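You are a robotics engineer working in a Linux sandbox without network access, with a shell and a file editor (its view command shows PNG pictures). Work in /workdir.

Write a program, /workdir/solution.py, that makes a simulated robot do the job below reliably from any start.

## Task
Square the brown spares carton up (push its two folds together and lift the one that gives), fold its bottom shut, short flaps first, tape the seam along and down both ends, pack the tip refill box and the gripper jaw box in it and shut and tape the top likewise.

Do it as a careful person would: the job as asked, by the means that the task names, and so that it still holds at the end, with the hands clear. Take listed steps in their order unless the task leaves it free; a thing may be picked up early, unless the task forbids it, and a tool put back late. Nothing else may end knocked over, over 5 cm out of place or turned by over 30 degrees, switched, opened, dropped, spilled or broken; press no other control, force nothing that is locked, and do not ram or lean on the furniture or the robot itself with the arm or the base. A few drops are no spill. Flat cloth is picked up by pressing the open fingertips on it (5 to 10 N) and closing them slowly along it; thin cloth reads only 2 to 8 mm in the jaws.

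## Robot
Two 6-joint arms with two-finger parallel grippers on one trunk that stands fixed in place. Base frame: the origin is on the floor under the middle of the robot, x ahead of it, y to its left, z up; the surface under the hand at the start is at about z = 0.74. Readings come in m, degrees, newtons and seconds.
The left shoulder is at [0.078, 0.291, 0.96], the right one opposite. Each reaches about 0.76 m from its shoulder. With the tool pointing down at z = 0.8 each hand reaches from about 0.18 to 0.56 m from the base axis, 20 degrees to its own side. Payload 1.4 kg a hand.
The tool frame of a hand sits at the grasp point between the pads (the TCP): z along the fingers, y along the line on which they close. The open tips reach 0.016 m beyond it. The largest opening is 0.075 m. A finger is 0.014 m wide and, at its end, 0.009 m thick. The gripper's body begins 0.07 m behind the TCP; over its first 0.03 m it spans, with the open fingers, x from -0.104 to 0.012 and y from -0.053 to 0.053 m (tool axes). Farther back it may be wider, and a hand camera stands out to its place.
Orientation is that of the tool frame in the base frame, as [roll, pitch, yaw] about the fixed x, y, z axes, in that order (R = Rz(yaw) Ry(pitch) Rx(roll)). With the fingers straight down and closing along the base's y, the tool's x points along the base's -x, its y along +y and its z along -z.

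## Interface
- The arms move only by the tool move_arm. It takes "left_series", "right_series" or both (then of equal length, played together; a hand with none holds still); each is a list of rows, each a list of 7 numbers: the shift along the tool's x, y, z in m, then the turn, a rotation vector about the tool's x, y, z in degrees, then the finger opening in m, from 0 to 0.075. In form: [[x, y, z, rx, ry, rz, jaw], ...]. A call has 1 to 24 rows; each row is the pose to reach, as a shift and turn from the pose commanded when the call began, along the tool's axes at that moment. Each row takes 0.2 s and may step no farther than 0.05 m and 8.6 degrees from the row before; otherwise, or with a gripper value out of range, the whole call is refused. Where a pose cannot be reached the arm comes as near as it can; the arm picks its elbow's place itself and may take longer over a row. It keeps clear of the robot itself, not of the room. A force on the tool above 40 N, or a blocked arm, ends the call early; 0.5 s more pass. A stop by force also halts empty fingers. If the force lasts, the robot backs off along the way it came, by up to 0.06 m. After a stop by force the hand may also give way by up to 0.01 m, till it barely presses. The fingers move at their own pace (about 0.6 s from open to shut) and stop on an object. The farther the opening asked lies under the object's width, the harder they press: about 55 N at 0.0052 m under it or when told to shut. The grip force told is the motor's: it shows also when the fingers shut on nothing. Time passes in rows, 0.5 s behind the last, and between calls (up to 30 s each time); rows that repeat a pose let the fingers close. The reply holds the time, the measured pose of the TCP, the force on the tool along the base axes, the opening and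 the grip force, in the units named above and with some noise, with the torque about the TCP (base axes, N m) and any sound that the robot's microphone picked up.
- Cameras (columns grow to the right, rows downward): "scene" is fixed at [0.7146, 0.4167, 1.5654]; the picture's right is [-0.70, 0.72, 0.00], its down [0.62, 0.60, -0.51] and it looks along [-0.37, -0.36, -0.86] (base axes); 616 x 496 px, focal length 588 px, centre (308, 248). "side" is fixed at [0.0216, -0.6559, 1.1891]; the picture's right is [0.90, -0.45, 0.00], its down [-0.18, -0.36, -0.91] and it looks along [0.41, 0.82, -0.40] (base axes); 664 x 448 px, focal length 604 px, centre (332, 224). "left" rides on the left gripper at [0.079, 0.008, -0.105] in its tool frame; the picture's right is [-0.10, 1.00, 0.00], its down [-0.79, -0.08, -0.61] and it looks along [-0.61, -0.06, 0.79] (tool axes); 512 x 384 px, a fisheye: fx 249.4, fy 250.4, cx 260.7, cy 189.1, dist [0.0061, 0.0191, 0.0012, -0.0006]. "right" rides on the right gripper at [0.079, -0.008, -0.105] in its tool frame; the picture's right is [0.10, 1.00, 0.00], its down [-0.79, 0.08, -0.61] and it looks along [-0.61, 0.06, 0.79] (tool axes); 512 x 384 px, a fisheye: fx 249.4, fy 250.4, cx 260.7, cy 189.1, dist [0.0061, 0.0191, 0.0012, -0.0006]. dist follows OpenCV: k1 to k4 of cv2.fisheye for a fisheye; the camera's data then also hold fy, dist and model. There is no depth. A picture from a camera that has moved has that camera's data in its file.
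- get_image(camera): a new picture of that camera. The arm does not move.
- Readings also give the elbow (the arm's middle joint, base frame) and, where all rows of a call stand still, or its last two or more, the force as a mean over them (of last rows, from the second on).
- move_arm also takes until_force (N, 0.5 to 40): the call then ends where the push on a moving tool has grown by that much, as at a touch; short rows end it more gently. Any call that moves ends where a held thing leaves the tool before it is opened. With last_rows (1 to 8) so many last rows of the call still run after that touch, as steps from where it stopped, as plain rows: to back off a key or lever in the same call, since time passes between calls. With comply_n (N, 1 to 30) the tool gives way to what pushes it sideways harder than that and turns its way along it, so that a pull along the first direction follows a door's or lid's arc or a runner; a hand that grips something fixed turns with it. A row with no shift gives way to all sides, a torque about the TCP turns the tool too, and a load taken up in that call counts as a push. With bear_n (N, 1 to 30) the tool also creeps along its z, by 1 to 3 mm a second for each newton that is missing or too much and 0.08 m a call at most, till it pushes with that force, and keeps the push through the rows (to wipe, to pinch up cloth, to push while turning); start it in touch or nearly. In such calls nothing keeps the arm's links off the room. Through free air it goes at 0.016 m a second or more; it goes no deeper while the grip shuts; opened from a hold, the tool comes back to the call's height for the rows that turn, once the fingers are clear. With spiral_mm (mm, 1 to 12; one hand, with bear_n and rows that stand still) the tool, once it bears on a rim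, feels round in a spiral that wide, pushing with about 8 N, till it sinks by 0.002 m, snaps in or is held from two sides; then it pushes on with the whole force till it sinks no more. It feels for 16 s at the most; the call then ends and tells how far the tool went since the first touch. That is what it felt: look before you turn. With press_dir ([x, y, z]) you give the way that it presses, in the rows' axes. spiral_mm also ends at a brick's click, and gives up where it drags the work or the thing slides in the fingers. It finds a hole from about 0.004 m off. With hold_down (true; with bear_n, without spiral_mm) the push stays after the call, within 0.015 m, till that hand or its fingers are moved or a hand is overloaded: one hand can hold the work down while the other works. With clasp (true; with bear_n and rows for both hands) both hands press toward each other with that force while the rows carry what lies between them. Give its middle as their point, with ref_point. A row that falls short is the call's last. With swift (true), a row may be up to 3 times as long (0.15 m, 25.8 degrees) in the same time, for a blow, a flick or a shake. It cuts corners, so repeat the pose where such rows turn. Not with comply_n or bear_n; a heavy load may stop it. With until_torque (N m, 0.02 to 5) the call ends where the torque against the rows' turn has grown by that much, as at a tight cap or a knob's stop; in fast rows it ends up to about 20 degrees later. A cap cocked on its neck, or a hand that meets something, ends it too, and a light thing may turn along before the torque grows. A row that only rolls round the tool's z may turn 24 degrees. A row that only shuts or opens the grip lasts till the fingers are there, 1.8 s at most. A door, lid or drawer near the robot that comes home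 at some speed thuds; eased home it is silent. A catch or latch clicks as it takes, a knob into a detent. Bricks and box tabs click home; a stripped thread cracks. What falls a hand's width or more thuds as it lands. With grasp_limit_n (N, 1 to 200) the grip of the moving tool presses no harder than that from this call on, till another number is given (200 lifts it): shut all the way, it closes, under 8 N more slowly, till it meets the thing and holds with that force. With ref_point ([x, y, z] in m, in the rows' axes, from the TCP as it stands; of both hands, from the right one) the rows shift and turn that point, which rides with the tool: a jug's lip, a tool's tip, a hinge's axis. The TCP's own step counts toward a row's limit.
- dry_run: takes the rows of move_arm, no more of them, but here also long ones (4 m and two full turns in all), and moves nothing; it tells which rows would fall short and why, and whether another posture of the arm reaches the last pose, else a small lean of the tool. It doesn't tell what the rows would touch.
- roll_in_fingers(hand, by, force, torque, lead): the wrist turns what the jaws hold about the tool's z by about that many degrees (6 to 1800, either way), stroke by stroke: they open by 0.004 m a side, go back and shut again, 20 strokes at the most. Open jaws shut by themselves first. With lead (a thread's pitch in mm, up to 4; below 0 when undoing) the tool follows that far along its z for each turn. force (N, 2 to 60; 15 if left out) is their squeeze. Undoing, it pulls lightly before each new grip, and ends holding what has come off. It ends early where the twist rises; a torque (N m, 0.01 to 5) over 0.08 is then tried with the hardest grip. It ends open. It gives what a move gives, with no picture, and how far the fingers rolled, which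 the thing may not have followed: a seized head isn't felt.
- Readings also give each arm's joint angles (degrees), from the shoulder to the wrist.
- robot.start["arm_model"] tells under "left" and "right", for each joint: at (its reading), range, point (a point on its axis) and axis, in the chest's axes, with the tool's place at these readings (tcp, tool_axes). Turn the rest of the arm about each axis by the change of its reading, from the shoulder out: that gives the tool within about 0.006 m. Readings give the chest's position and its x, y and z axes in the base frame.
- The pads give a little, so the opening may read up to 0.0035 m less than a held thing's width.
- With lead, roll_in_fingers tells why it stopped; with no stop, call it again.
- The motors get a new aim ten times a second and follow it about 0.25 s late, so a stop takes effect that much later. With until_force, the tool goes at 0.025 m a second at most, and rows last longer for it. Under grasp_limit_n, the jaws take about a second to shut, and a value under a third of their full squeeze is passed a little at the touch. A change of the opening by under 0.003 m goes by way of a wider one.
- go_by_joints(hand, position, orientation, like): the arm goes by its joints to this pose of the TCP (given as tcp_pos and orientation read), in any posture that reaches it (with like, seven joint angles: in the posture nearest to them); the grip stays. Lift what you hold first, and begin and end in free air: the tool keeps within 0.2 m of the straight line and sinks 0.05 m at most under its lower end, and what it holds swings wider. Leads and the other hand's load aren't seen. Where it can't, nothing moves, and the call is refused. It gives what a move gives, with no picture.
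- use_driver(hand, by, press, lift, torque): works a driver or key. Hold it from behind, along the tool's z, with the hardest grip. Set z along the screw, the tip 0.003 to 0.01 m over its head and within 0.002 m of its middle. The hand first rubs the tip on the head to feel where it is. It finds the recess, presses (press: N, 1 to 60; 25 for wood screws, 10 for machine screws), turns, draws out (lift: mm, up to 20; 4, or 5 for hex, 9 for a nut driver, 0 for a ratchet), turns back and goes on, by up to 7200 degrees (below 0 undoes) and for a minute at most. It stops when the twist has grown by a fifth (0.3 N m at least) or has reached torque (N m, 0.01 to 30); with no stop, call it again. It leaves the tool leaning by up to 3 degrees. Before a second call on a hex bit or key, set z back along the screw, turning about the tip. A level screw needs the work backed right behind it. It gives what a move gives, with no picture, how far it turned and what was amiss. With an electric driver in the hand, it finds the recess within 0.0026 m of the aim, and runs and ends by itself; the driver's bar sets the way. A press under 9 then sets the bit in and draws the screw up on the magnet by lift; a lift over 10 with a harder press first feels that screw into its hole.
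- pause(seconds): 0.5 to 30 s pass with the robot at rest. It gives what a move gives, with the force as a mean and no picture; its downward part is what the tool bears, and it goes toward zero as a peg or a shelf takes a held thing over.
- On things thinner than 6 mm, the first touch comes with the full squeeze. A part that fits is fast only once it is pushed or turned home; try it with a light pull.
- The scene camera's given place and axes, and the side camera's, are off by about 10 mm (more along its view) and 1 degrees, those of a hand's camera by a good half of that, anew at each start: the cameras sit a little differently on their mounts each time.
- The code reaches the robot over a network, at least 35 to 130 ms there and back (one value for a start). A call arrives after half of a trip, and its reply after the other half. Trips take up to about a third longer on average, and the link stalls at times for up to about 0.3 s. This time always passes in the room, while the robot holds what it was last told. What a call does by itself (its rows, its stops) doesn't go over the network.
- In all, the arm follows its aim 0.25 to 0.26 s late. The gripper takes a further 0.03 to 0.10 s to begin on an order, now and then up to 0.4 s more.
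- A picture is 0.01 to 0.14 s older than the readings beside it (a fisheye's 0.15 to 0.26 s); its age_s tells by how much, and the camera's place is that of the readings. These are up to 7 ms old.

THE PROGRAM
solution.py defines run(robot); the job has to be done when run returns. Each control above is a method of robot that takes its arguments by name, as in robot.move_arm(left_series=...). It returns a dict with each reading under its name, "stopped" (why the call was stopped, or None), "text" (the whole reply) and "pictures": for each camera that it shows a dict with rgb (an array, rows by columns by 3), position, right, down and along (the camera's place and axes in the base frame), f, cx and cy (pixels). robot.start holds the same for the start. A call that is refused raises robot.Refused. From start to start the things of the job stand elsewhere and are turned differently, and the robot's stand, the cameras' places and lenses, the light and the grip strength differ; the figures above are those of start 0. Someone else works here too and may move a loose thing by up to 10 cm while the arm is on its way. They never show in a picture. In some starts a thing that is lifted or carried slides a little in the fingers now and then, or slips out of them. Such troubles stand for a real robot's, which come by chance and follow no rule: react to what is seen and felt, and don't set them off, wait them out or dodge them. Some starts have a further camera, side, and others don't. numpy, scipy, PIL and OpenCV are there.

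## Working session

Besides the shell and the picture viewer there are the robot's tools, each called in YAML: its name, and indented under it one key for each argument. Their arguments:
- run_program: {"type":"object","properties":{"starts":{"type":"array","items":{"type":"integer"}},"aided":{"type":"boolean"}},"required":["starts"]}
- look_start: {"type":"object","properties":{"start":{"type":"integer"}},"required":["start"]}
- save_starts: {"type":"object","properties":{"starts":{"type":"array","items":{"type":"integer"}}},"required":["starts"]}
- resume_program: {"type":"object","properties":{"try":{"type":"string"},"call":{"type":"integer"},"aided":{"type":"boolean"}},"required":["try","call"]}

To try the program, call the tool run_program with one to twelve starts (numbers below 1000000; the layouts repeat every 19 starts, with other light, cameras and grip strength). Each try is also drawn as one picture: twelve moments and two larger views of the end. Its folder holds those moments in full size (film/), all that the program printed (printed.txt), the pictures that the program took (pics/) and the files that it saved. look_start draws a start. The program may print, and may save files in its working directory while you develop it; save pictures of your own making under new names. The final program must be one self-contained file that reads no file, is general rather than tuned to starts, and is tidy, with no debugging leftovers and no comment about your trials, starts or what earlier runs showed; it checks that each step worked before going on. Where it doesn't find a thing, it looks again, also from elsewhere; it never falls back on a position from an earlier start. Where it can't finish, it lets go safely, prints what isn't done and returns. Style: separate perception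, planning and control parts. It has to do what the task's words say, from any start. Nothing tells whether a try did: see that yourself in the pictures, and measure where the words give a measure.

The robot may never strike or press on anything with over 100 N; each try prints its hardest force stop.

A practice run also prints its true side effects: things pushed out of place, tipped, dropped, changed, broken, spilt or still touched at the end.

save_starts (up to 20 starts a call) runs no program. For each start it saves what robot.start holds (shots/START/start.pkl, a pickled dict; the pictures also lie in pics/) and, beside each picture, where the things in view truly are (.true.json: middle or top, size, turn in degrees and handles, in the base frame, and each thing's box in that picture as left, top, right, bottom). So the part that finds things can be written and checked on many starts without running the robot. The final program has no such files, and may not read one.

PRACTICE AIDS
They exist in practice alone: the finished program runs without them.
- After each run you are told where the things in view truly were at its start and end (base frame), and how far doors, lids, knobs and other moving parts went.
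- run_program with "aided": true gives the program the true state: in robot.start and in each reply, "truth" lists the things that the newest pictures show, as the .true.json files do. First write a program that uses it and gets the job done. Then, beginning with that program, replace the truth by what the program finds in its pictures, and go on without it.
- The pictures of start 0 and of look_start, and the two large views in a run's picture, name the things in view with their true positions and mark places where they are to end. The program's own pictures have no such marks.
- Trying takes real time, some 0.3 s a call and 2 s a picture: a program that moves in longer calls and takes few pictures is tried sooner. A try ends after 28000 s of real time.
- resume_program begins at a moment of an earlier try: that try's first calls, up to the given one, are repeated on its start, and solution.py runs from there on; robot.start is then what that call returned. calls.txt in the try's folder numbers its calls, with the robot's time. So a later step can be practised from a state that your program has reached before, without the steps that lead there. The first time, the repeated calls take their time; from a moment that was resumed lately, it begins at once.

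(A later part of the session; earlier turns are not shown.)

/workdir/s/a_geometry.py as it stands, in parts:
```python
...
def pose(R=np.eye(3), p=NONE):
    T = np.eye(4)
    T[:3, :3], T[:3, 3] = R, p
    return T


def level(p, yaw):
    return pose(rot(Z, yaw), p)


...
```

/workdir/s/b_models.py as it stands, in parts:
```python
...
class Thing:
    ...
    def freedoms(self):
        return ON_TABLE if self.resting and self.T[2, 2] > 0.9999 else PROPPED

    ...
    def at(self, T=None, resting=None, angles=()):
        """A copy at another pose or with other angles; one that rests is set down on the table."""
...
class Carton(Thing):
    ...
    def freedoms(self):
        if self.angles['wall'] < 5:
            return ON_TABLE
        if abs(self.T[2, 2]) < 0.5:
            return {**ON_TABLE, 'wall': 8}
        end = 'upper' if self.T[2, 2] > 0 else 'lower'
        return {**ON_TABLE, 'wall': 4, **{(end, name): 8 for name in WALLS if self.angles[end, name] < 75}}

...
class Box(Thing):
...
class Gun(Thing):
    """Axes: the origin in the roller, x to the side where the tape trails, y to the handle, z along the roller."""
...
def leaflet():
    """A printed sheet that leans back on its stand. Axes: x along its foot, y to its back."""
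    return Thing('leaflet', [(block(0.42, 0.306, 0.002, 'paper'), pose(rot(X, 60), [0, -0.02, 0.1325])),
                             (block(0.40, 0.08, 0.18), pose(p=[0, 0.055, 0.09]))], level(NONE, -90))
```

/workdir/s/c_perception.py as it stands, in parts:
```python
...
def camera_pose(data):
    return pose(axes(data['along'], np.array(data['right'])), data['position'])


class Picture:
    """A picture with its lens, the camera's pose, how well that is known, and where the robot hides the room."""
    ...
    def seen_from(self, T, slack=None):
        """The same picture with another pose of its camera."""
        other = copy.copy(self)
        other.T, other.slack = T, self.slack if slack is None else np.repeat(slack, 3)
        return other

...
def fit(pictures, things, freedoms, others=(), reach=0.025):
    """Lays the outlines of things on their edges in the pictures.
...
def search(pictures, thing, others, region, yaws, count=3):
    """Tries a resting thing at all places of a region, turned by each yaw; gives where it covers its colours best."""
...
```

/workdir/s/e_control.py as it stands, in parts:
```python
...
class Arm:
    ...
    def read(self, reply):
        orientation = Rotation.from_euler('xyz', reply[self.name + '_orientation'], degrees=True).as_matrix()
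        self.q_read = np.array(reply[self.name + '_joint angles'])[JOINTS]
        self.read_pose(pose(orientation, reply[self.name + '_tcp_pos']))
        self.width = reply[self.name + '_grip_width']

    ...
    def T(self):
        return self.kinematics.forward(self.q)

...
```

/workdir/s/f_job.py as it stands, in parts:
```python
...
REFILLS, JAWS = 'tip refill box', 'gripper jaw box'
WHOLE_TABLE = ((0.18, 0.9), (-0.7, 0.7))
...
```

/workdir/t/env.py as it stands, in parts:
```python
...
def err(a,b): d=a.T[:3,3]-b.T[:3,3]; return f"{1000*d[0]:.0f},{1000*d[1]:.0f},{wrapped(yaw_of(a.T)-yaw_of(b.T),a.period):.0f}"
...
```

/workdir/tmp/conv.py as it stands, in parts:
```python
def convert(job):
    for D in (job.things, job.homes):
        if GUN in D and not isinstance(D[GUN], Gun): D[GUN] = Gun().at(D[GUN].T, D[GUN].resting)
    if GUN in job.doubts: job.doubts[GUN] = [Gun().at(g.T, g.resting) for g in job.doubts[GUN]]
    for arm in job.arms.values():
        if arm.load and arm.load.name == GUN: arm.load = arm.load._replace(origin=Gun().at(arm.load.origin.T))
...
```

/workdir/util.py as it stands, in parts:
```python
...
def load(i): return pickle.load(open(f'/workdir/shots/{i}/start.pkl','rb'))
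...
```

```bash
cd /workdir && export OMP_NUM_THREADS=1; cp -r s s_bak19; cp solution.py final19.py; python3 - <<'E'
import cv2, numpy as np
d='runs/092_start97/pics/'
def sheet(names,out,cols):
    ims=[]
    for n in names:
        im=cv2.resize(cv2.imread(d+n+'.png'),(480,375)); cv2.putText(im,n,(5,20),0,0.7,(0,255,255),2); ims.append(im)
    while len(ims)%cols: ims.append(ims[0]*0)
    cv2.imwrite(out,np.vstack([np.hstack(ims[i:i+cols]) for i in range(0,len(ims),cols)]))
sheet(['269_scene','272_right','282_right','289_scene','291_left','292_right','294_scene','296_right','306_scene','311_right','316_scene','318_right'],'tmp/b.png',4)
sheet(['341_scene','342_left','343_right','346_scene','347_left','348_right','351_left','352_right','356_left','357_right','361_left','362_right'],'tmp/c.png',4)
E
sed -n 120,200p dev.py; cat t/ends_b.py | head -40; cat t/env.py; sed -n 1,60p tmp/gun.py; sed -n 40,126p s/c_perception.py; sed -n 556,594p s/c_perception.py
```

```text
    if r[0] > 0.005: log('route lack', a[0].name, mm(r[0]), where())
    return r
_Int = Interrupted.__init__
def Int(self, *a):
    _Int(self, *a); log('INTERRUPTED', where(), str(a[0])[:110], loud=True); SPY.ints = SPY.__dict__.get('ints', 0) + 1
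    if SPY.ints > globals().get('INTS', 3): raise SystemExit
Interrupted.__init__ = Int
_find = Workplace.find
def find_(self, *a, **k):
    r = _find(self, *a, **k); keep(f'state{SPY.n:04d}.pkl', (SPY.t, SPY.step, self)); return r
Workplace.find = find_
_attempt = Workplace.attempt
def attempt(self, step, *a):
    SPY.step += 1; SPY.job = self
    if SPY.step < SPY.first: return
    log('STEP', self.steps()[SPY.step][0], f'{SPY.t:.0f}s cpu {time.process_time():.0f}'); keep(f'state{SPY.n:04d}.pkl', (SPY.t, SPY.step, self))
    if SPY.step > globals().get('LAST', 99): raise SystemExit
    return _attempt(self, step, *a)
Workplace.attempt = attempt
_run, _Job = run, Job
def run(robot):
    global SPY
    SPY = Spy(robot); SPY.step, SPY.first = -1, 0
    if robot.start['t'] > 0:
        SPY.start = dict(robot.start)
        _, SPY.first, job = Loader(open(glob.glob(f'/workdir/runs/{RESUME[0]}*/state{RESUME[1]:04d}.pkl')[0], 'rb')).load(); SPY.n = RESUME[1]
        for arm in job.arms.values(): arm.read(robot.start)
        Job.__init__ = lambda self, robot: (self.__dict__.update(job.__dict__), globals().get('on_resume', lambda j: 0)(self))[0]
    try: _run(SPY)
    except SystemExit: pass
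    keep('moves.pkl', MOVES)
    log('END', f'{SPY.t:.0f}s cpu {time.process_time():.0f}', loud=True)
_seen_grasp = seen_grasp
def seen_grasp(picture, mount, thing, grasp):
    g = _seen_grasp(picture, mount, thing, grasp); r = list(LASTFIT.values())[-1]; SPY.looks += 1
    keep(f'look{SPY.looks:03d}.pkl', dict(pictures=[picture.args], mount=mount, thing=thing, grasp=grasp, g=g))
    log(f'L{SPY.looks}', where(), f'grasp {r.found[0]:.0f}/{r.expected[0]:.0f}', untwist(inv(g) @ grasp) * [1e3, 1e3, 1e3, 1, 1, 1]); return g
_taped_shares = taped_shares
def taped_shares(pictures, carton, others):
    r = _taped_shares(pictures, carton, others); log('tape', (100 * r).round(), loud=True); return r
_shows_inside = shows_inside
def shows_inside(picture, carton, box):
    r = _shows_inside(picture, carton, box); t = SPY.truth.get(box.name); c = true_thing(carton)
    log('inside', r, t and c and (mm(apply(inv(floor_of(c)), t['centre'])), round(wrapped(t['yaw'] - yaw_of(c.T), 180)))); return r
# python3 t/ends.py RUN : the pictures of the tape checks (left, right) of bottom and top -> tmp/a.png
import sys,glob,json,os,numpy as np,cv2
rows=[]
for d in sorted(sum((glob.glob(f'/workdir/runs/{a}*') for a in sys.argv[1:]),[])):
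    num=lambda f:int(os.path.basename(f).split('_')[0]); kind=lambda f:f.split('_')[-1][:-4]
    F=sorted(glob.glob(d+'/pics/*.png'),key=num); tri=[]
    for i,f in enumerate(F):
        if kind(f)!='scene' or num(f)<250: continue
        g={}
        for x in F[i+1:]:
            if kind(x)=='scene': break
            g[kind(x)]=x
        if len(g)<2 or 'left' not in g or 'right' not in g: continue
        J={k:json.load(open(v[:-4]+'.json')) for k,v in g.items()}; P={k:np.array(j['position']) for k,j in J.items()}
        if all(0.92<p[2]<1.09 and abs(p[1])>0.19 for p in P.values()) and P['right'][0]-P['left'][0]>0.1 and all(abs(J[k]['along'][2])<0.5 for k in J):
            tri.append((num(f),g['left'],g['right']))
    groups=[]
    for t in tri:
        if groups and t[0]-groups[-1][-1][0]<12: groups[-1].append(t)
        else: groups.append([t])
    print(os.path.basename(d),[[t[0] for t in g] for g in groups])
    ims=[]
    for g in (groups[0],groups[-1]) if groups else ():
        for f in g[0][1:]:
            im=cv2.imread(f)[30:200,140:400][::-1,::-1].astype(np.float32); ims.append(cv2.resize(np.clip(im*1.45,0,255).astype(np.uint8),(260,170),interpolation=cv2.INTER_AREA))
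        cv2.putText(ims[-2],f'{os.path.basename(d)[9:]} @{g[0][0]}',(3,12),0,0.42,(0,255,255),1)
    if ims: rows.append(np.hstack(ims))
cv2.imwrite('/workdir/tmp/a.png',np.vstack(rows))
import re,sys,glob,pickle,time,json,os; sys.path.insert(0,'/workdir')
for f in sorted(glob.glob('/workdir/s/[a-z]_*.py')): exec(compile(open(f).read(),f,'exec'))
from util import load,truth,sheet
from PIL import Image
np.set_printoptions(precision=1,suppress=True,linewidth=190)
S0=load(0); K={h:Kinematics(S0['arm_model'][h],np.array(S0['chest position'])) for h in HANDS}
def robot_spheres(r): return np.vstack([K[h].spheres(np.array(r[h+'_joint angles'])[JOINTS],r[h+'_grip_width']) for h in HANDS])
def overlay(p,rgb,things,scale=1,all=False):
    im=cv2.resize(rgb,None,fx=scale,fy=scale,interpolation=cv2.INTER_CUBIC)
    for t in things:
        n,o,c=outline(p,t,[x for x in things if x is not t]); M=marks_of(t)
        if all:
            for q in p.project(M): cv2.circle(im,tuple(np.round((q+.5)*scale-.5).astype(int)),0,(0,255,255),-1)
        if len(n)<1: continue
        m,_=find_edges(p,M[n],o,c,3)
        for q,k in zip(p.project(M[n]),m): cv2.circle(im,tuple(np.round((q+.5)*scale-.5).astype(int)),1,(0,255,0) if abs(k)<1.5 else (255,0,0),-1)
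    return im
def true_things(t):
    out={}
    if 'brown spares carton' in t:
        c=t['brown spares carton']; yaw=c['yaw']; yaw=wrapped(yaw+90,180)-90
        if 'brown spares carton right wall' in t: d=np.subtract(t['brown spares carton right wall']['centre'],c['centre']); yaw=np.degrees(np.arctan2(d[1],d[0]))
        out['carton']=Carton().at(level(c['centre'],yaw)@pose(p=[0.07,0,0])@LYING)
    for n,s,c in(('tip refill box',(0.135,0.052,0.042),'yellow'),('gripper jaw box',(0.125,0.05,0.036),'blue')):
        if n in t: out[n]=Box(n,s,c).at(level(t[n]['centre'],t[n]['yaw']))
    if 'blue tape gun' in t: g=t['blue tape gun']; out['tape gun']=Gun().at(level(g['centre'],g['yaw']+82)@pose(p=[-0.031,-0.147,0]))
    if 'leaflet' in t: out['leaflet']=leaflet().at(level(t['leaflet']['centre'],t['leaflet']['yaw']))
    return out

G1=np.ones(3,np.float32)
def err(a,b): d=a.T[:3,3]-b.T[:3,3]; return f"{1000*d[0]:.0f},{1000*d[1]:.0f},{wrapped(yaw_of(a.T)-yaw_of(b.T),a.period):.0f}"
class Loader(pickle.Unpickler):
    def persistent_load(s,n): return globals().get(n)
def ld(run,name): return Loader(open(glob.glob(f'/workdir/runs/{run}*/{name}.pkl')[0],'rb')).load()
def look(run,n):
    D=ld(run,f'look{n:03d}'); D["P"]=[Picture(*a[:4],list(np.reshape(a[4],(-1,3))) if len(a)>4 else ()) for a in D["pictures"]]; return D
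def mm(v): return np.round(1000*np.asarray(v)).astype(int)
def show(D,things=None,gain=1.3,crop=(100,400,100,500)):
    things=things or [D['thing']]; r=fit(D['P'],things[:1],[things[0].freedoms()],D['others']); ims=[]
    for p,T in zip(D['P'],r.cameras):
        p=copy.copy(p); p.T=T; im=overlay(p,np.clip(p.rgb*gain,0,255).astype(np.uint8),list(r.things)+things[1:]+list(D['others']))
        if im.shape[0]>400: a,b,c,d=crop; im=cv2.resize(im[a:b,c:d],(512,384))
        ims.append(im)
    while len(ims)%3 and len(ims)>3: ims.append(ims[0]*0)
    Image.fromarray(np.vstack([np.hstack(ims[i:i+3]) for i in range(0,len(ims),3)])).save('/workdir/tmp/a.png'); return r
import sys,glob; sys.path[:0]=['src','.']
src=open('cal.py').read(); exec(src[:src.index('out={}')])
t=truth(0); c=np.array(t['brown spares carton']['centre']); d=np.array(t['brown spares carton right wall']['centre'])-c
C=pose(rot([0,0,1],np.degrees(np.arctan2(d[1],d[0]))),[c[0],c[1],0.74])
D=pickle.load(open('runs/002_start0/00_right.pkl','rb')); cam=Cam(D['pic']); T,n,res,sd=fit(cam,C); print(n,res,sd*1000,1000*(T-cam.T)[:3,3])
ims=[]
for z in(0.795,0.744):
    xs=np.arange(0.26,0.42,0.00025); ys=np.arange(-0.50,-0.16,0.00025); X,Y=np.meshgrid(xs,ys,indexing='ij')
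    p=cam.project(np.c_[X.ravel(),Y.ravel(),np.full(X.size,z)],T).reshape(*X.shape,2).astype(np.float32)
    im=cv2.remap(cam.rgb,p[...,0],p[...,1],cv2.INTER_CUBIC); im=(255*(im/255)**0.7).astype(np.uint8)
    for x in np.arange(0.26,0.42,0.02): i=int(round((x-0.26)/0.00025)); im[i,::4]=(255,0,0); cv2.putText(im,'%.2f'%x,(2,i+14),0,0.5,(255,0,0))
    for y in np.arange(-0.5,-0.16,0.02): i=int(round((y+0.5)/0.00025)); im[::4,i]=(255,0,0); cv2.putText(im,'%.2f'%y,(i+2,630),0,0.45,(255,0,0))
    ims.append(im)
sheet(ims[:1],'tmp/a.png',1)


class Picture:
    """A picture with its lens, the camera's pose, how well that is known, and where the robot hides the room."""

    def __init__(self, data, T, slack, robot, earlier_gains=()):
        self.data, self.T, self.slack = data, T, np.repeat(slack, 3)
        self.focal = np.array([data['f'], data.get('fy', data['f'])])
        self.centre = np.array([data['cx'], data['cy']])
        self.fisheye = np.r_[data['dist'][::-1], 1] if 'dist' in data else None
        rgb = cv2.GaussianBlur(data['rgb'].astype(np.float32), (0, 0), 0.7) + 3
        self.size = np.array(rgb.shape[1::-1])
        self.grid = np.stack(np.meshgrid(*(np.arange(0, n + VEIL_STEP, VEIL_STEP) for n in self.size)), axis=-1)
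        self.veil = self._trace(robot)
        self.all_gains = [*earlier_gains, *self._table_gains(rgb)]
        gains = np.float32(self.all_gains or [(1, 1, 1)])
        cast, exposure = np.median(gains / gains[:, 1:2], axis=0), gains[-1, 1]     # only the exposure changes
        self.gains = cast * exposure
        self.rgb = rgb * self.gains
        red, green, blue = cv2.split(self.rgb)
        self.brightness = np.maximum(red, blue)
        self.saturation, hue = cv2.cartToPolar(np.log(red / green), np.log(green / blue), angleInDegrees=True)
        self.hue, self._masks = wrapped(hue), {}

    def _trace(self, robot):
        rays, origin = self.rays(self.grid.reshape(-1, 2)), self.T[:3, 3]
        robot = robot[length(robot[:, :3] - origin) > robot[:, 3] + 0.028]
        robot = robot * [1, 1, 1, 1.2] + [0, 0, 0, 0.004 + self.slack[0]]
        depth = np.minimum(nearest_sphere(robot, origin, rays), nearest_solid(ROBOT_STAND, origin, rays))
        return cv2.erode(np.minimum(depth, 9).reshape(self.grid.shape[:2]), np.ones((3, 3)))

    def _table_gains(self, rgb):
        points = np.array(list(product(np.arange(0.22, 0.56, 0.01), np.arange(-0.5, 0.5, 0.01), [TABLE])))
        colours = sample(rgb, self.project(points)[None])[0][self.sees(points)]
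        tints = np.log(colours / colours[:, 1:2])
        grey = colours[(abs(tints).max(axis=1) < 0.2) & (colours[:, 1] > 50)]
        return [120 / np.median(grey, axis=0)] if len(grey) > 150 else []

    def seen_from(self, T, slack=None):
        """The same picture with another pose of its camera."""
        other = copy.copy(self)
        other.T, other.slack = T, self.slack if slack is None else np.repeat(slack, 3)
        return other

    def project(self, points):
        local = (points - self.T[:3, 3]) @ self.T[:3, :3]
        if self.fisheye is None:
            return local[:, :2] / np.maximum(local[:, 2:], 1e-3) * self.focal + self.centre
        angle = np.minimum(np.arctan2(length(local[:, :2]), local[:, 2]), 1.7)
        radius = angle * np.polyval(self.fisheye, angle ** 2)
        return unit(local[:, :2]) * radius[:, None] * self.focal + self.centre

    def rays(self, pixels):
        flat = (pixels - self.centre) / self.focal
        if self.fisheye is None:
            return unit(np.c_[flat, np.ones(len(flat))]) @ self.T[:3, :3].T
        angle = radius = length(flat)
        for _ in range(8):
            angle = radius / np.polyval(self.fisheye, angle ** 2)
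        return np.c_[unit(flat) * np.sin(angle)[:, None], np.cos(angle)] @ self.T[:3, :3].T

    def sees(self, points, veil=None):
        """Which points lie in the picture and before the veil."""
        pixels = self.project(points)
        inside = ((pixels > 4) & (pixels < self.size - 5)).all(axis=1)
        column, row = np.where(inside, np.round(pixels.T / VEIL_STEP), 0).astype(int)
        return inside & ((self.veil if veil is None else veil)[row, column] > length(points - self.T[:3, 3]))

    def mask(self, colour):
        if colour not in self._masks:
            measures = zip((self.hue, self.saturation, self.brightness), COLOURS[colour])
            self._masks[colour] = np.float32(np.all([(low <= m) & (m < high) for m, (low, high) in measures], axis=0))
        return self._masks[colour]

    def evidence(self, colour):
        """An image that is 1 on patches of a colour, with the labels on them, and -1 on bare grey."""
        patches = self.mask(colour).astype(np.uint8)
        if colour == 'paper':
            patches = cv2.morphologyEx(patches, cv2.MORPH_CLOSE, np.ones((15, 15)))
        elif colour != 'card':
            joined = cv2.dilate(cv2.medianBlur(patches, 3), np.ones((7, 7)))
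            for outline in cv2.findContours(joined, cv2.RETR_EXTERNAL, cv2.CHAIN_APPROX_SIMPLE)[0]:
                cv2.fillConvexPoly(joined, cv2.convexHull(outline), 1)
            patches = cv2.erode(joined, np.ones((7, 7)))
        return np.float32(np.where(patches, 1, np.where((self.saturation < 0.13) & (self.brightness < 165), -1, -0.1)))


    return offsets, cameras, carton.at(place)


class Cameras:
    """Takes pictures, each with the best knowledge of where its camera stands."""

    def __init__(self, robot, arms):
        self.robot, self.arms = robot, arms
        self.told = {name: camera_pose(robot.start['pictures'][name]) for name in ('scene', *HANDS)}
        self.told.update({hand: inv(arm.reading) @ self.told[hand] for hand, arm in arms.items()})
        self.mounts, self.gains = dict(self.told), dict.fromkeys(self.told, ())
        self.slack = {'scene': SCENE_SLACK, **dict.fromkeys(HANDS, (0.012, 2.5))}

    def take(self, name):
        """A picture; one from a hand is taken again as long as that hand sways."""
        arm = self.arms.get(name)
        for _ in range(5):
            data = self.robot.get_image(camera=name)['pictures'][name]
            if not arm:
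                break
            before = arm.reading
            arm.read_pose(camera_pose(data) @ inv(self.told[name]))
            if np.less(apart(before, arm.reading), (0.002, 0.6)).all():
                break
        T = self.mounts[name]
        robot = np.vstack([each.kinematics.spheres(each.q, each.width) for each in self.arms.values()])
        picture = Picture(data, arm.T @ T if arm else T, self.slack[name], robot, self.gains[name])
        self.gains[name] = picture.all_gains
        return picture

    def sight_fingers(self, hand, pictures):
        """In the median of many pictures the room blurs away and the fingers stay."""
        data = {**pictures[0].data, 'rgb': np.median([p.data['rgb'] * p.gains for p in pictures], axis=0)}
        nothing = np.array([[0, 0, -9, 0]])
        return sight_fingers(Picture(data, self.mounts[hand], (0.007, 0.5), nothing), hand)

    def adopt(self, mounts, sighted):
        self.mounts = mounts
        self.slack.update({name: (0.0015, 0.12) if name == 'scene' else (0.002, 0.5) for name in sighted})
```

View /workdir/tmp/b.png

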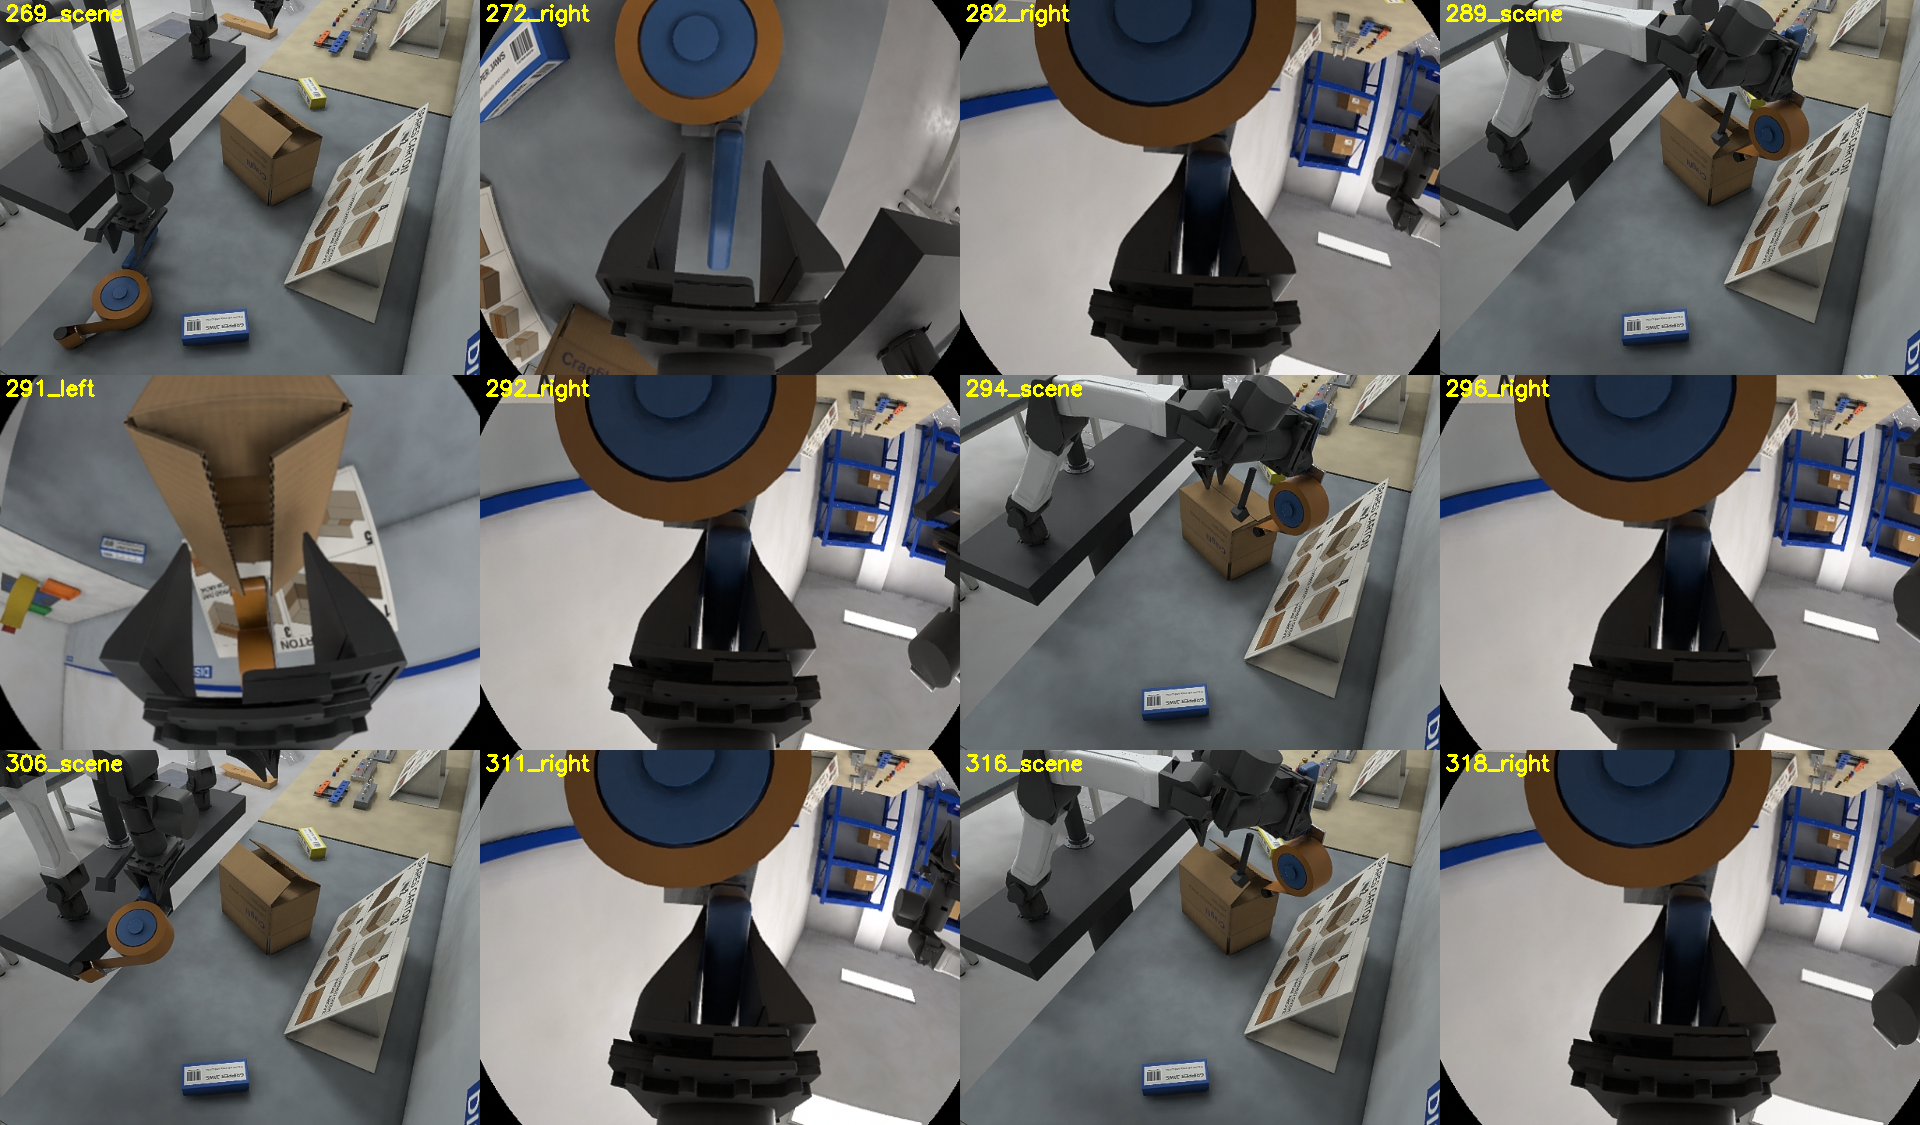

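View /workdir/tmp/c.png

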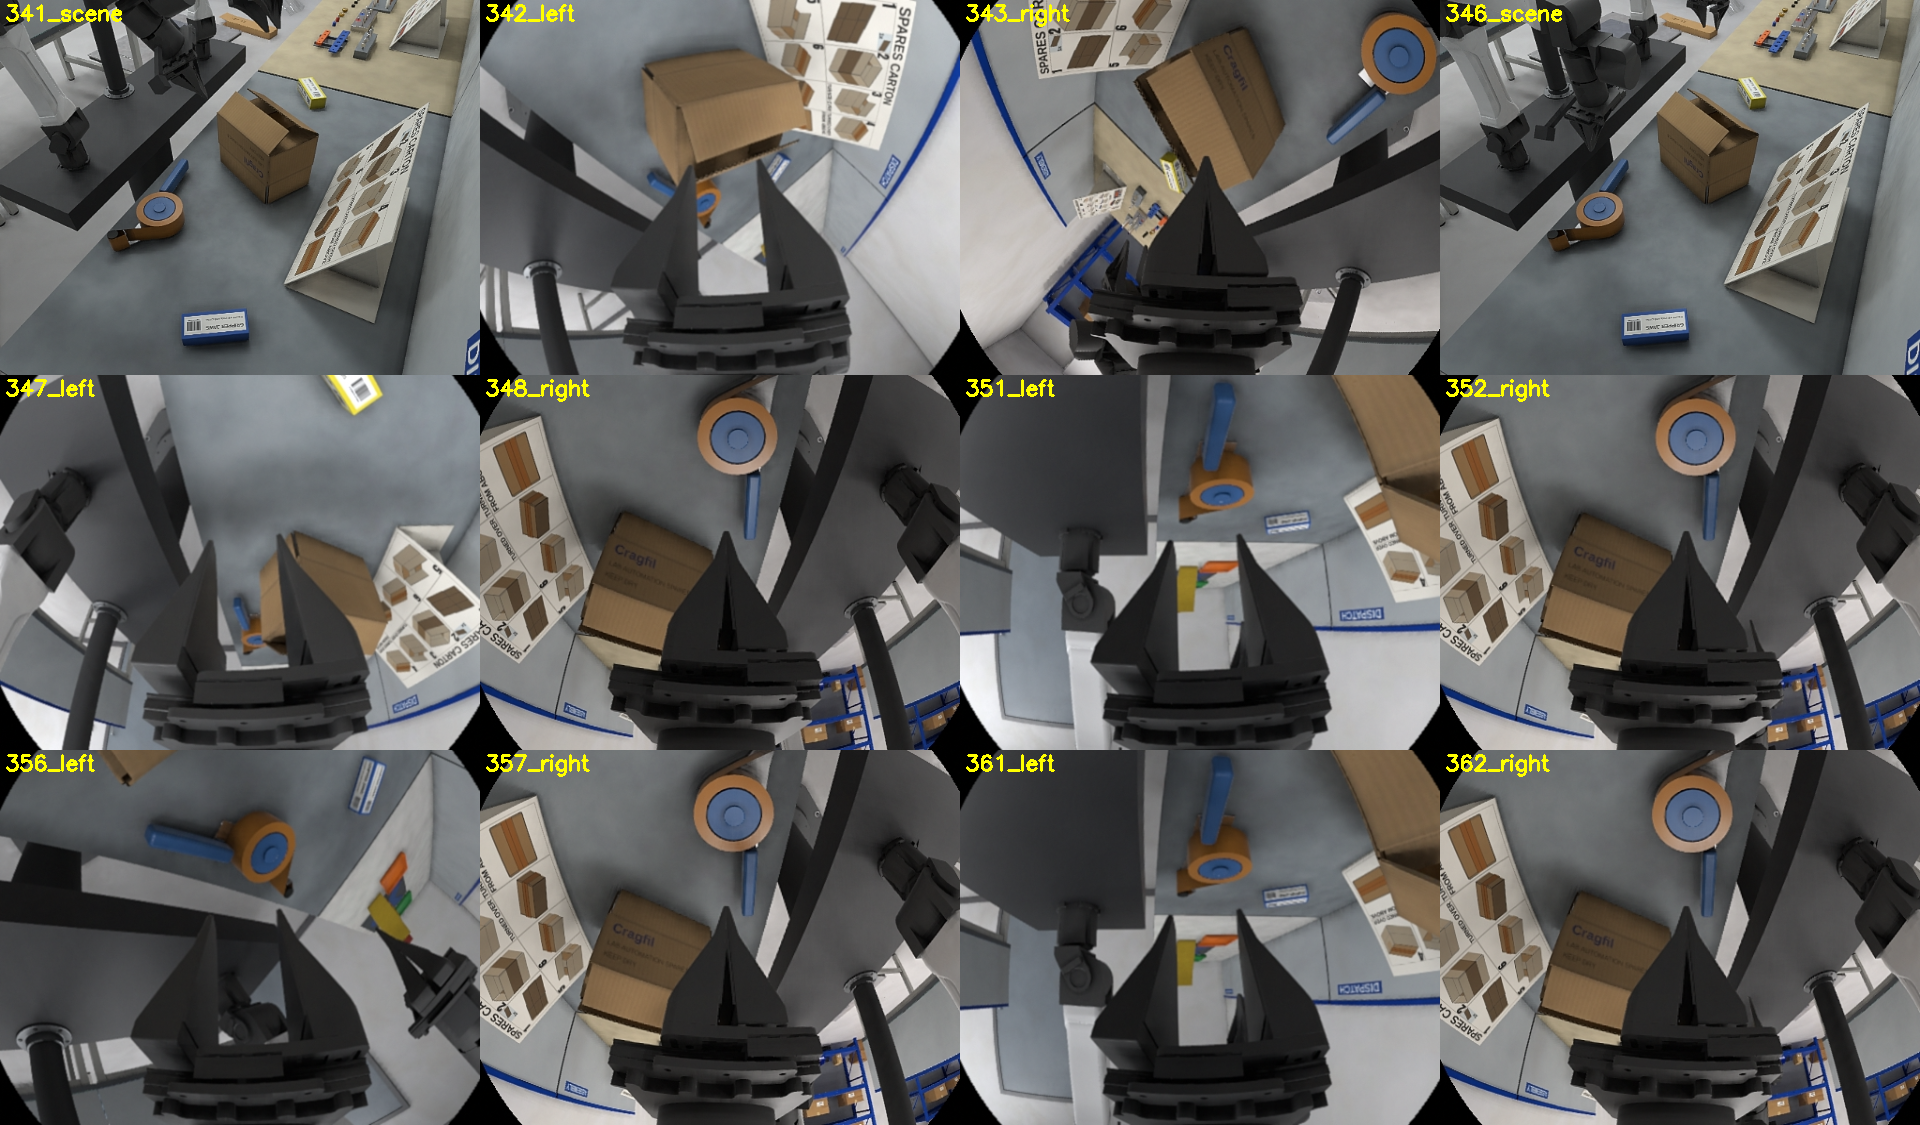

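```bash
cd /workdir && export OMP_NUM_THREADS=1; sed -n 1,26p s/d_planning.py; sed -n 466,492p s/d_planning.py; sed -n 1,27p s/b_models.py; sed -n 88,102p s/b_models.py; sed -n 143,155p s/b_models.py; sed -n 127,196p s/c_perception.py; cat runs/092_start97/pics/348_right.json
cat > t/r97.py <<'E'
exec(open('/workdir/t/env.py').read())
d='/workdir/runs/092_start97/pics/'
def pic(n,slack):
    j=json.load(open(d+n+'.json')); j['rgb']=np.array(Image.open(d+n+'.png').convert('RGB'))
    return Picture(j,camera_pose(j),slack,np.array([[0,0,-9,0.]]))
gun=Gun().at(level([0.274,-0.26,0],-84+82)@pose(p=[-0.031,-0.147,0]))
jaw=Box(JAWS,(0.125,0.05,0.036),'blue').at(level([0.536,-0.48,0],-148))
lf=leaflet().at(level([0.714,-0.12,0],-90))
print(gun.T[:3,3])
for names in (['346_scene','347_left','348_right'],['350_scene','351_left','352_right'],['355_scene','356_left','357_right']):
    P=[pic(n,(0.012,2.5)) for n in names]
    r=fit(P,[gun],[gun.freedoms()],[jaw,lf]); print(names,r.found,r.expected,r.scatter,err(r.things[0],gun))
    P=[p.seen_from(T,(0.002,0.5)) for p,T in zip(P,r.cameras)]
    for p in P:
        r1=fit([p],[r.things[0]],[gun.freedoms()],[jaw,lf]); print('   ',r1.found,r1.expected)
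    for g in search(P,gun,[jaw,lf],WHOLE_TABLE,np.arange(-180,180,6.)):
        r1=fit(P,[g],[g.freedoms()],[jaw,lf]); print('  s',err(g,gun),r1.found,r1.expected,r1.scatter,err(r1.things[0],gun))
E
python3 t/r97.py
```

```text
# ======================================================================================================
# Planning
# ======================================================================================================

WORK_AREA = np.array([(0.2, -0.28), (0.6, -0.335), (0.6, 0.325), (0.2, 0.29)])    # the hands sweep it low
TABLE_EDGE = 0.25                           # the table begins no farther ahead than this
PARKING = ((0.22, 0.7), (-0.65, 0.55))      # where things may be set aside
UNSEEN = [(block(0.4, 1.0, 0.58), pose(p=[0.73, 0, TABLE])), (block(0.9, 2.0, 0.14), pose(p=[0.6, 0, TABLE]))]
FLAT_PLACE = level([0.368, 0.06, TABLE], -90)
FOLDING_PLACE = level([0.355, 0, TABLE], -90)
TAPING_PLACES = [level([x, -0.035, TABLE], yaw) for x, yaw in ((0.42, -33), (0.41, -34), (0.405, -37))]
SWINGING_PLACE = level([0.5, -0.605, TABLE], 56) @ pose(rot(Y, 180))     # of a gun that lies on its wrong face
AT_WALL = LONG / 2 + BOARD + ROLLER         # how far along the seam the gun's roller is when it is on a short wall
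SWERVE = 0.008                              # how far the soft wrist lets the upright gun's roller stray when pressed
RELAXED = np.array([0, 10, 110, 30, 90, 0.0])
SIGHT_LINE = rot(Y, 20)                     # turns the line that a hand's camera sees best along onto the tool's z
CAMERA = np.array([0.079, 0, -0.105])
# Where a hand's camera may stand as seen from what it looks at: the distance, and pairs of an azimuth,
# counted toward the hand's side, and an elevation.
OUTER_BEARINGS = 0.42, ((180, 62), (150, 55), (180, 50), (150, 42), (-150, 50), (125, 55))
INNER_BEARINGS = 0.42, ((105, 45), (130, 45), (80, 42), (150, 55), (105, 30), (130, 30), (150, 35))
CLOSE_BEARINGS = 0.27, ((92, 30), (100, 30), (100, 40), (105, 33), (110, 28))


    point = [along, across, BOARD + 0.008 + height]
    return Aim(rim @ fingertips(point, 0.33 * X - 0.53 * Y - Z, rot(Z, 108) @ -X, 0.012), -press * Z, 0)


def gun_on_seam(rim, along, height, lean):
    """The gun with its roller over the seam, leading toward the left wall; its handle leans that way."""
    return rim @ pose(rot(Y, -lean) @ np.column_stack([X, Z, -Y]), [along, 0, BOARD + height])


def last_lean(arm, rim):
    """How far the gun leans at the left wall: so far that its blade keeps off, if the wrist has the room for that."""
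    def room(lean):
        q = arm.kinematics.solve(gun_on_seam(rim, -0.13, -0.014, lean) @ arm.load.grasp, arm.q_aim)[0]
        return Space([]).gaps(arm.kinematics.spheres(q - arm.offsets, 0)[:-UPPER_ARM]).min()

    return next((lean for lean in (47, 45, 43) if room(lean) > 0.014), 41)


def taping_place(leaflets):
    """The first of some handy places at which the gun keeps clear of the leaflet, or else the clearest."""
    def gap(place):
        spheres = placed_spheres(gun_on_seam(shifted(place, 0.105 * Z), 0.135, -0.06, -5), GUN_SPHERES)
        return Space(solids_of(leaflets)).gaps(spheres)[:-len(ROBOT_STAND) - 1].min(initial=0.012)

    return max(TAPING_PLACES, key=gap)




# ======================================================================================================
# Models
# ======================================================================================================

TABLE = 0.74
HANDS = ('left', 'right')
SIDE = {'left': 1, 'right': -1}
OTHER = {'left': 'right', 'right': 'left'}
JOINTS = [0, 1, 3, 4, 5, 6]                 # the third of the seven readings is no joint
JAW_OPEN = 0.075
FINGER_END = 0.016                          # how far the fingers reach beyond the TCP
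FINGER_THICK = 0.009
UPPER_ARM = 6                               # how many spheres stand for the upper arm

PALM_SPHERES = np.array(
    [(x, y, -0.07, 0.011) for x in np.linspace(-0.085, 0.002, 5) for y in np.linspace(-0.043, 0.043, 5)]
    + [(-0.044, 0, z, 0.031) for z in (-0.105, -0.13, -0.155, -0.18)]
    + [(-0.083, 0, -0.09, 0.016), (0.05, 0, -0.115, 0.008), (0.03, 0, -0.117, 0.008), (0.01, 0, -0.12, 0.008),
       (0.083, 0, -0.11, 0.021)])
FINGER_SPHERES = np.array([(x, 0, z, 0.005) for x, z in (
    (0.002, 0.011), (-0.002, 0.011), (0.003, -0.005), (0.004, -0.02), (0.005, -0.035), (0.006, -0.05),
    (-0.013, -0.002), (-0.027, -0.016), (-0.043, -0.03), (-0.062, -0.043), (-0.085, -0.053),
    (-0.02, -0.035), (-0.04, -0.05))])


                break
        return min(tries, key=lambda tried: tried[1])

    def spheres(self, q, jaw):
        """Spheres that fill the fingers, the palm, the wrist, the forearm and, last, the upper arm."""
        T, P, A = self.chain(q)
        out = np.array([0, jaw / 2 + 0.005, 0, 0])
        hand = np.vstack([FINGER_SPHERES + out, FINGER_SPHERES - out, PALM_SPHERES])
        links = [(*(P[4] + A[4] * t), r) for t, r in ((0, 0.032), (0.03, 0.032), (-0.07, 0.022))]
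        links += [(*(P[3] + A[3] * t), 0.034) for t in (-0.01, 0.01)]
        links += [(*((P[3] + P[4] - A[4] * 0.04) / 2), 0.033)]
        links += [(*(P[3] + (P[2] - P[3]) * t), 0.036) for t in np.linspace(0.15, 1, 7)]
        links += [(*P[2], 0.06)] + [(*(P[1] + (P[2] - P[1]) * t), 0.045) for t in np.linspace(0.8, 0, UPPER_ARM - 1)]
        return np.vstack([placed_spheres(T, hand), links])


ROBOT_STAND = [(block(0.326, 0.88, 0.116), pose(p=[0, 0, 0.8])), (block(0.06, 0.06, 0.8), pose(p=[-0.035, 0, 1.2])),
               (block(0.13, 0.13, 0.16), pose(p=[0.07, 0.3, 0.93])),
               (block(0.13, 0.13, 0.16), pose(p=[0.07, -0.3, 0.93]))]
TABLE_TOP = (block(0.9, 2.0, 0.2), pose(p=[0.6, 0, TABLE - 0.1]))
# The ways in which a thing may be off, and how far; in the fingers they count along the tool's axes.
ON_TABLE = {'x': 0.03, 'y': 0.03, 'yaw': 15}
PROPPED = {'x': 0.02, 'y': 0.02, 'z': 0.02, 'roll': 12, 'pitch': 12, 'yaw': 12}
IN_FINGERS = {'x': 0.012, 'y': 0.0015, 'z': 0.007, 'roll': 1, 'pitch': 3, 'yaw': 1}


# How a thing is held: its width between the fingers, the grip's force, its weight and where that acts, and its bulk.
Grip = namedtuple('Grip', 'width force weight balance spheres')
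def marks_of(thing):
    """The points along all edges of a thing."""
    return np.vstack([apply(T, solid.marks) for solid, T in thing.solids()])


def blends(colour, background):
    """Whether an edge of this colour can't be trusted against that background."""
    return background in (None, colour) or (colour in ('card', 'paper', 'tape') and background != 'blue')


def outline(picture, thing, others):
    """The marks of a thing that the picture should show against a background of another colour.

    Gives their numbers, the directions that lead out of the thing at them, and their colours.
    """
    origin, solids = picture.T[:3, 3], thing.solids()
    numbers, points, outward, colours, first = [], [], [], [], 0
    for solid, T in solids:
        facing = solid.normals @ apply(inv(T), origin) > solid.offsets
        rim = np.flatnonzero((facing[solid.mark_faces].sum(axis=1) == 1) & (solid.colour is not None))
        points.append(apply(T, solid.marks[rim]))
        out = unit(np.cross(points[-1] - origin, solid.mark_directions[rim] @ T[:3, :3].T))
        bulge = solid.normals[solid.mark_faces[rim]].sum(axis=1) @ T[:3, :3].T
        outward.append(out * np.sign((out * bulge).sum(axis=1))[:, None])
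        numbers.append(first + rim)
        colours += [solid.colour] * len(rim)
        first += len(solid.marks)
    numbers, points, outward, colours = *map(np.concatenate, (numbers, points, outward)), np.array(colours)
    distance = length(points - origin)
    pixel = outward * (distance / picture.focal[0])[:, None]
    inner, near, outer = (unit(points + k * pixel - origin) for k in (-3, 0.2, 4))
    around = solids_of(others)
    free = picture.sees(points) & (nearest_solid(around, origin, inner) > distance)
    for solid, T in solids + around:
        met = np.minimum(solid.entry(T, origin, near), solid.entry(T, origin, outer))
        blending = np.isin(colours, [colour for colour in COLOURS if blends(colour, solid.colour)])
        free &= np.where(blending, met == np.inf, met > distance - 0.004)
    return numbers[free], outward[free], colours[free]


def find_edges(picture, points, outward, colours, window):
    """Looks across an outline for where its colour ends.

    Gives how many pixels farther out that is (nan if it isn't found), and the pixels that a point's shift
    along each axis is worth.
    """
    pixels = picture.project(points)
    slopes = np.stack([picture.project(points + 1e-5 * axis) - pixels for axis in (X, Y, Z)], axis=2) / 1e-5
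    along = np.einsum('nij,nj->ni', slopes, np.cross(outward, points - picture.T[:3, 3]))
    across = unit(np.c_[-along[:, 1], along[:, 0]])
    worth = np.einsum('ni,nij->nj', across, slopes)
    sign = np.sign((worth * outward).sum(axis=1))[:, None]
    steps = np.arange(-window - 3.5, window + 3.6, 0.5)
    lines = pixels[:, None] + (sign * across)[:, None] * steps[None, :, None]
    fall, own = np.zeros(lines.shape[:2]), np.zeros(lines.shape[:2], bool)
    for colour in set(colours):
        rows = colours == colour
        contrast = sample(picture.rgb, lines[rows]) @ COLOURS[colour].contrast
        fall[rows] = np.roll(contrast, 2, axis=1) - np.roll(contrast, -2, axis=1)
        own[rows] = sample(picture.mask(colour), lines[rows]) > 0.5
    peak = (fall >= np.roll(fall, 1, axis=1)) & (fall > np.roll(fall, -1, axis=1)) & (fall > 7)
    peak &= (np.roll(own, 2, axis=1) | np.roll(own, 5, axis=1)) & ~np.roll(own, -6, axis=1)
    peak &= (abs(steps) <= window) & ((lines > 3) & (lines < picture.size - 4)).all(axis=2)
    merit = np.where(np.isin(colours, LABELLED)[:, None], steps - steps[0], fall / (1 + (2 * steps / window) ** 2))
    best = np.where(peak, merit, 0).argmax(axis=1).clip(1, len(steps) - 2)
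    rows = np.arange(len(points))
    before, at, after = (fall[rows, best + k] for k in (-1, 0, 1))
    fine = 0.25 * (before - after) / np.minimum(before - 2 * at + after, -1e-6)
    return np.where(peak[rows, best], steps[best] + fine, np.nan), sign * worth

{"position": [0.3193, -0.3941, 1.1013], "right": [-0.9907, -0.1224, -0.0584], "down": [-0.1257, 0.6672, 0.7342], "along": [-0.051, 0.7348, -0.6764], "f": 249.4, "cx": 260.7, "cy": 189.1, "fy": 250.4, "dist": [0.0061, 0.0191, 0.0012, -0.0006], "model": "fisheye", "age_s": 0.246}[ 0.2 -0.4  0.8]
['346_scene', '347_left', '348_right'] [142] [267.] 0.01215637753311609 15,-6,1
    [55] [94.]
    [32] [80.]
    [52] [93.]
  s 12,-4,0 [141] [267.] 0.0033760545191783954 15,-6,1
  s 42,-14,6 [141] [267.] 0.00337549938369094 15,-6,1
  s 12,-34,0 [142] [267.] 0.003378963749370655 15,-6,1
['350_scene', '351_left', '352_right'] [159] [257.] 0.010818105919246748 9,-3,1
    [55] [93.]
    [56] [71.]
    [42] [92.]
  s 7,-4,0 [159] [257.] 0.002648059238852348 9,-4,1
  s 7,-34,0 [157] [257.] 0.0026496601549061485 9,-4,1
  s 37,-29,6 [158] [257.] 0.0026509286312090276 9,-4,1
['355_scene', '356_left', '357_right'] [182] [279.] 0.011026769367641112 11,-5,1
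    [57] [93.]
    [76] [89.]
    [49] [96.]
  s 7,-4,0 [182] [278.] 0.0027558160663934744 11,-5,1
  s 12,-34,0 [183] [278.] 0.002759444191552808 11,-5,1
  s 37,-4,6 [183] [278.] 0.0027586571725904526 11,-5,1
```

```bash
cd /workdir && export OMP_NUM_THREADS=1; python3 t/ends_b.py 092 && cp tmp/a.png tmp/b.png && python3 t/tails.py 092 && cp tmp/a.png tmp/c.png
```

```text
092_start92 [[408], [755]]
092_start93 [[385], [767]]
092_start94 [[380], [724]]
092_start95 [[403], [723]]
092_start96 [[385], [731]]
092_start97 []
092_start98 [[402], [758]]
```

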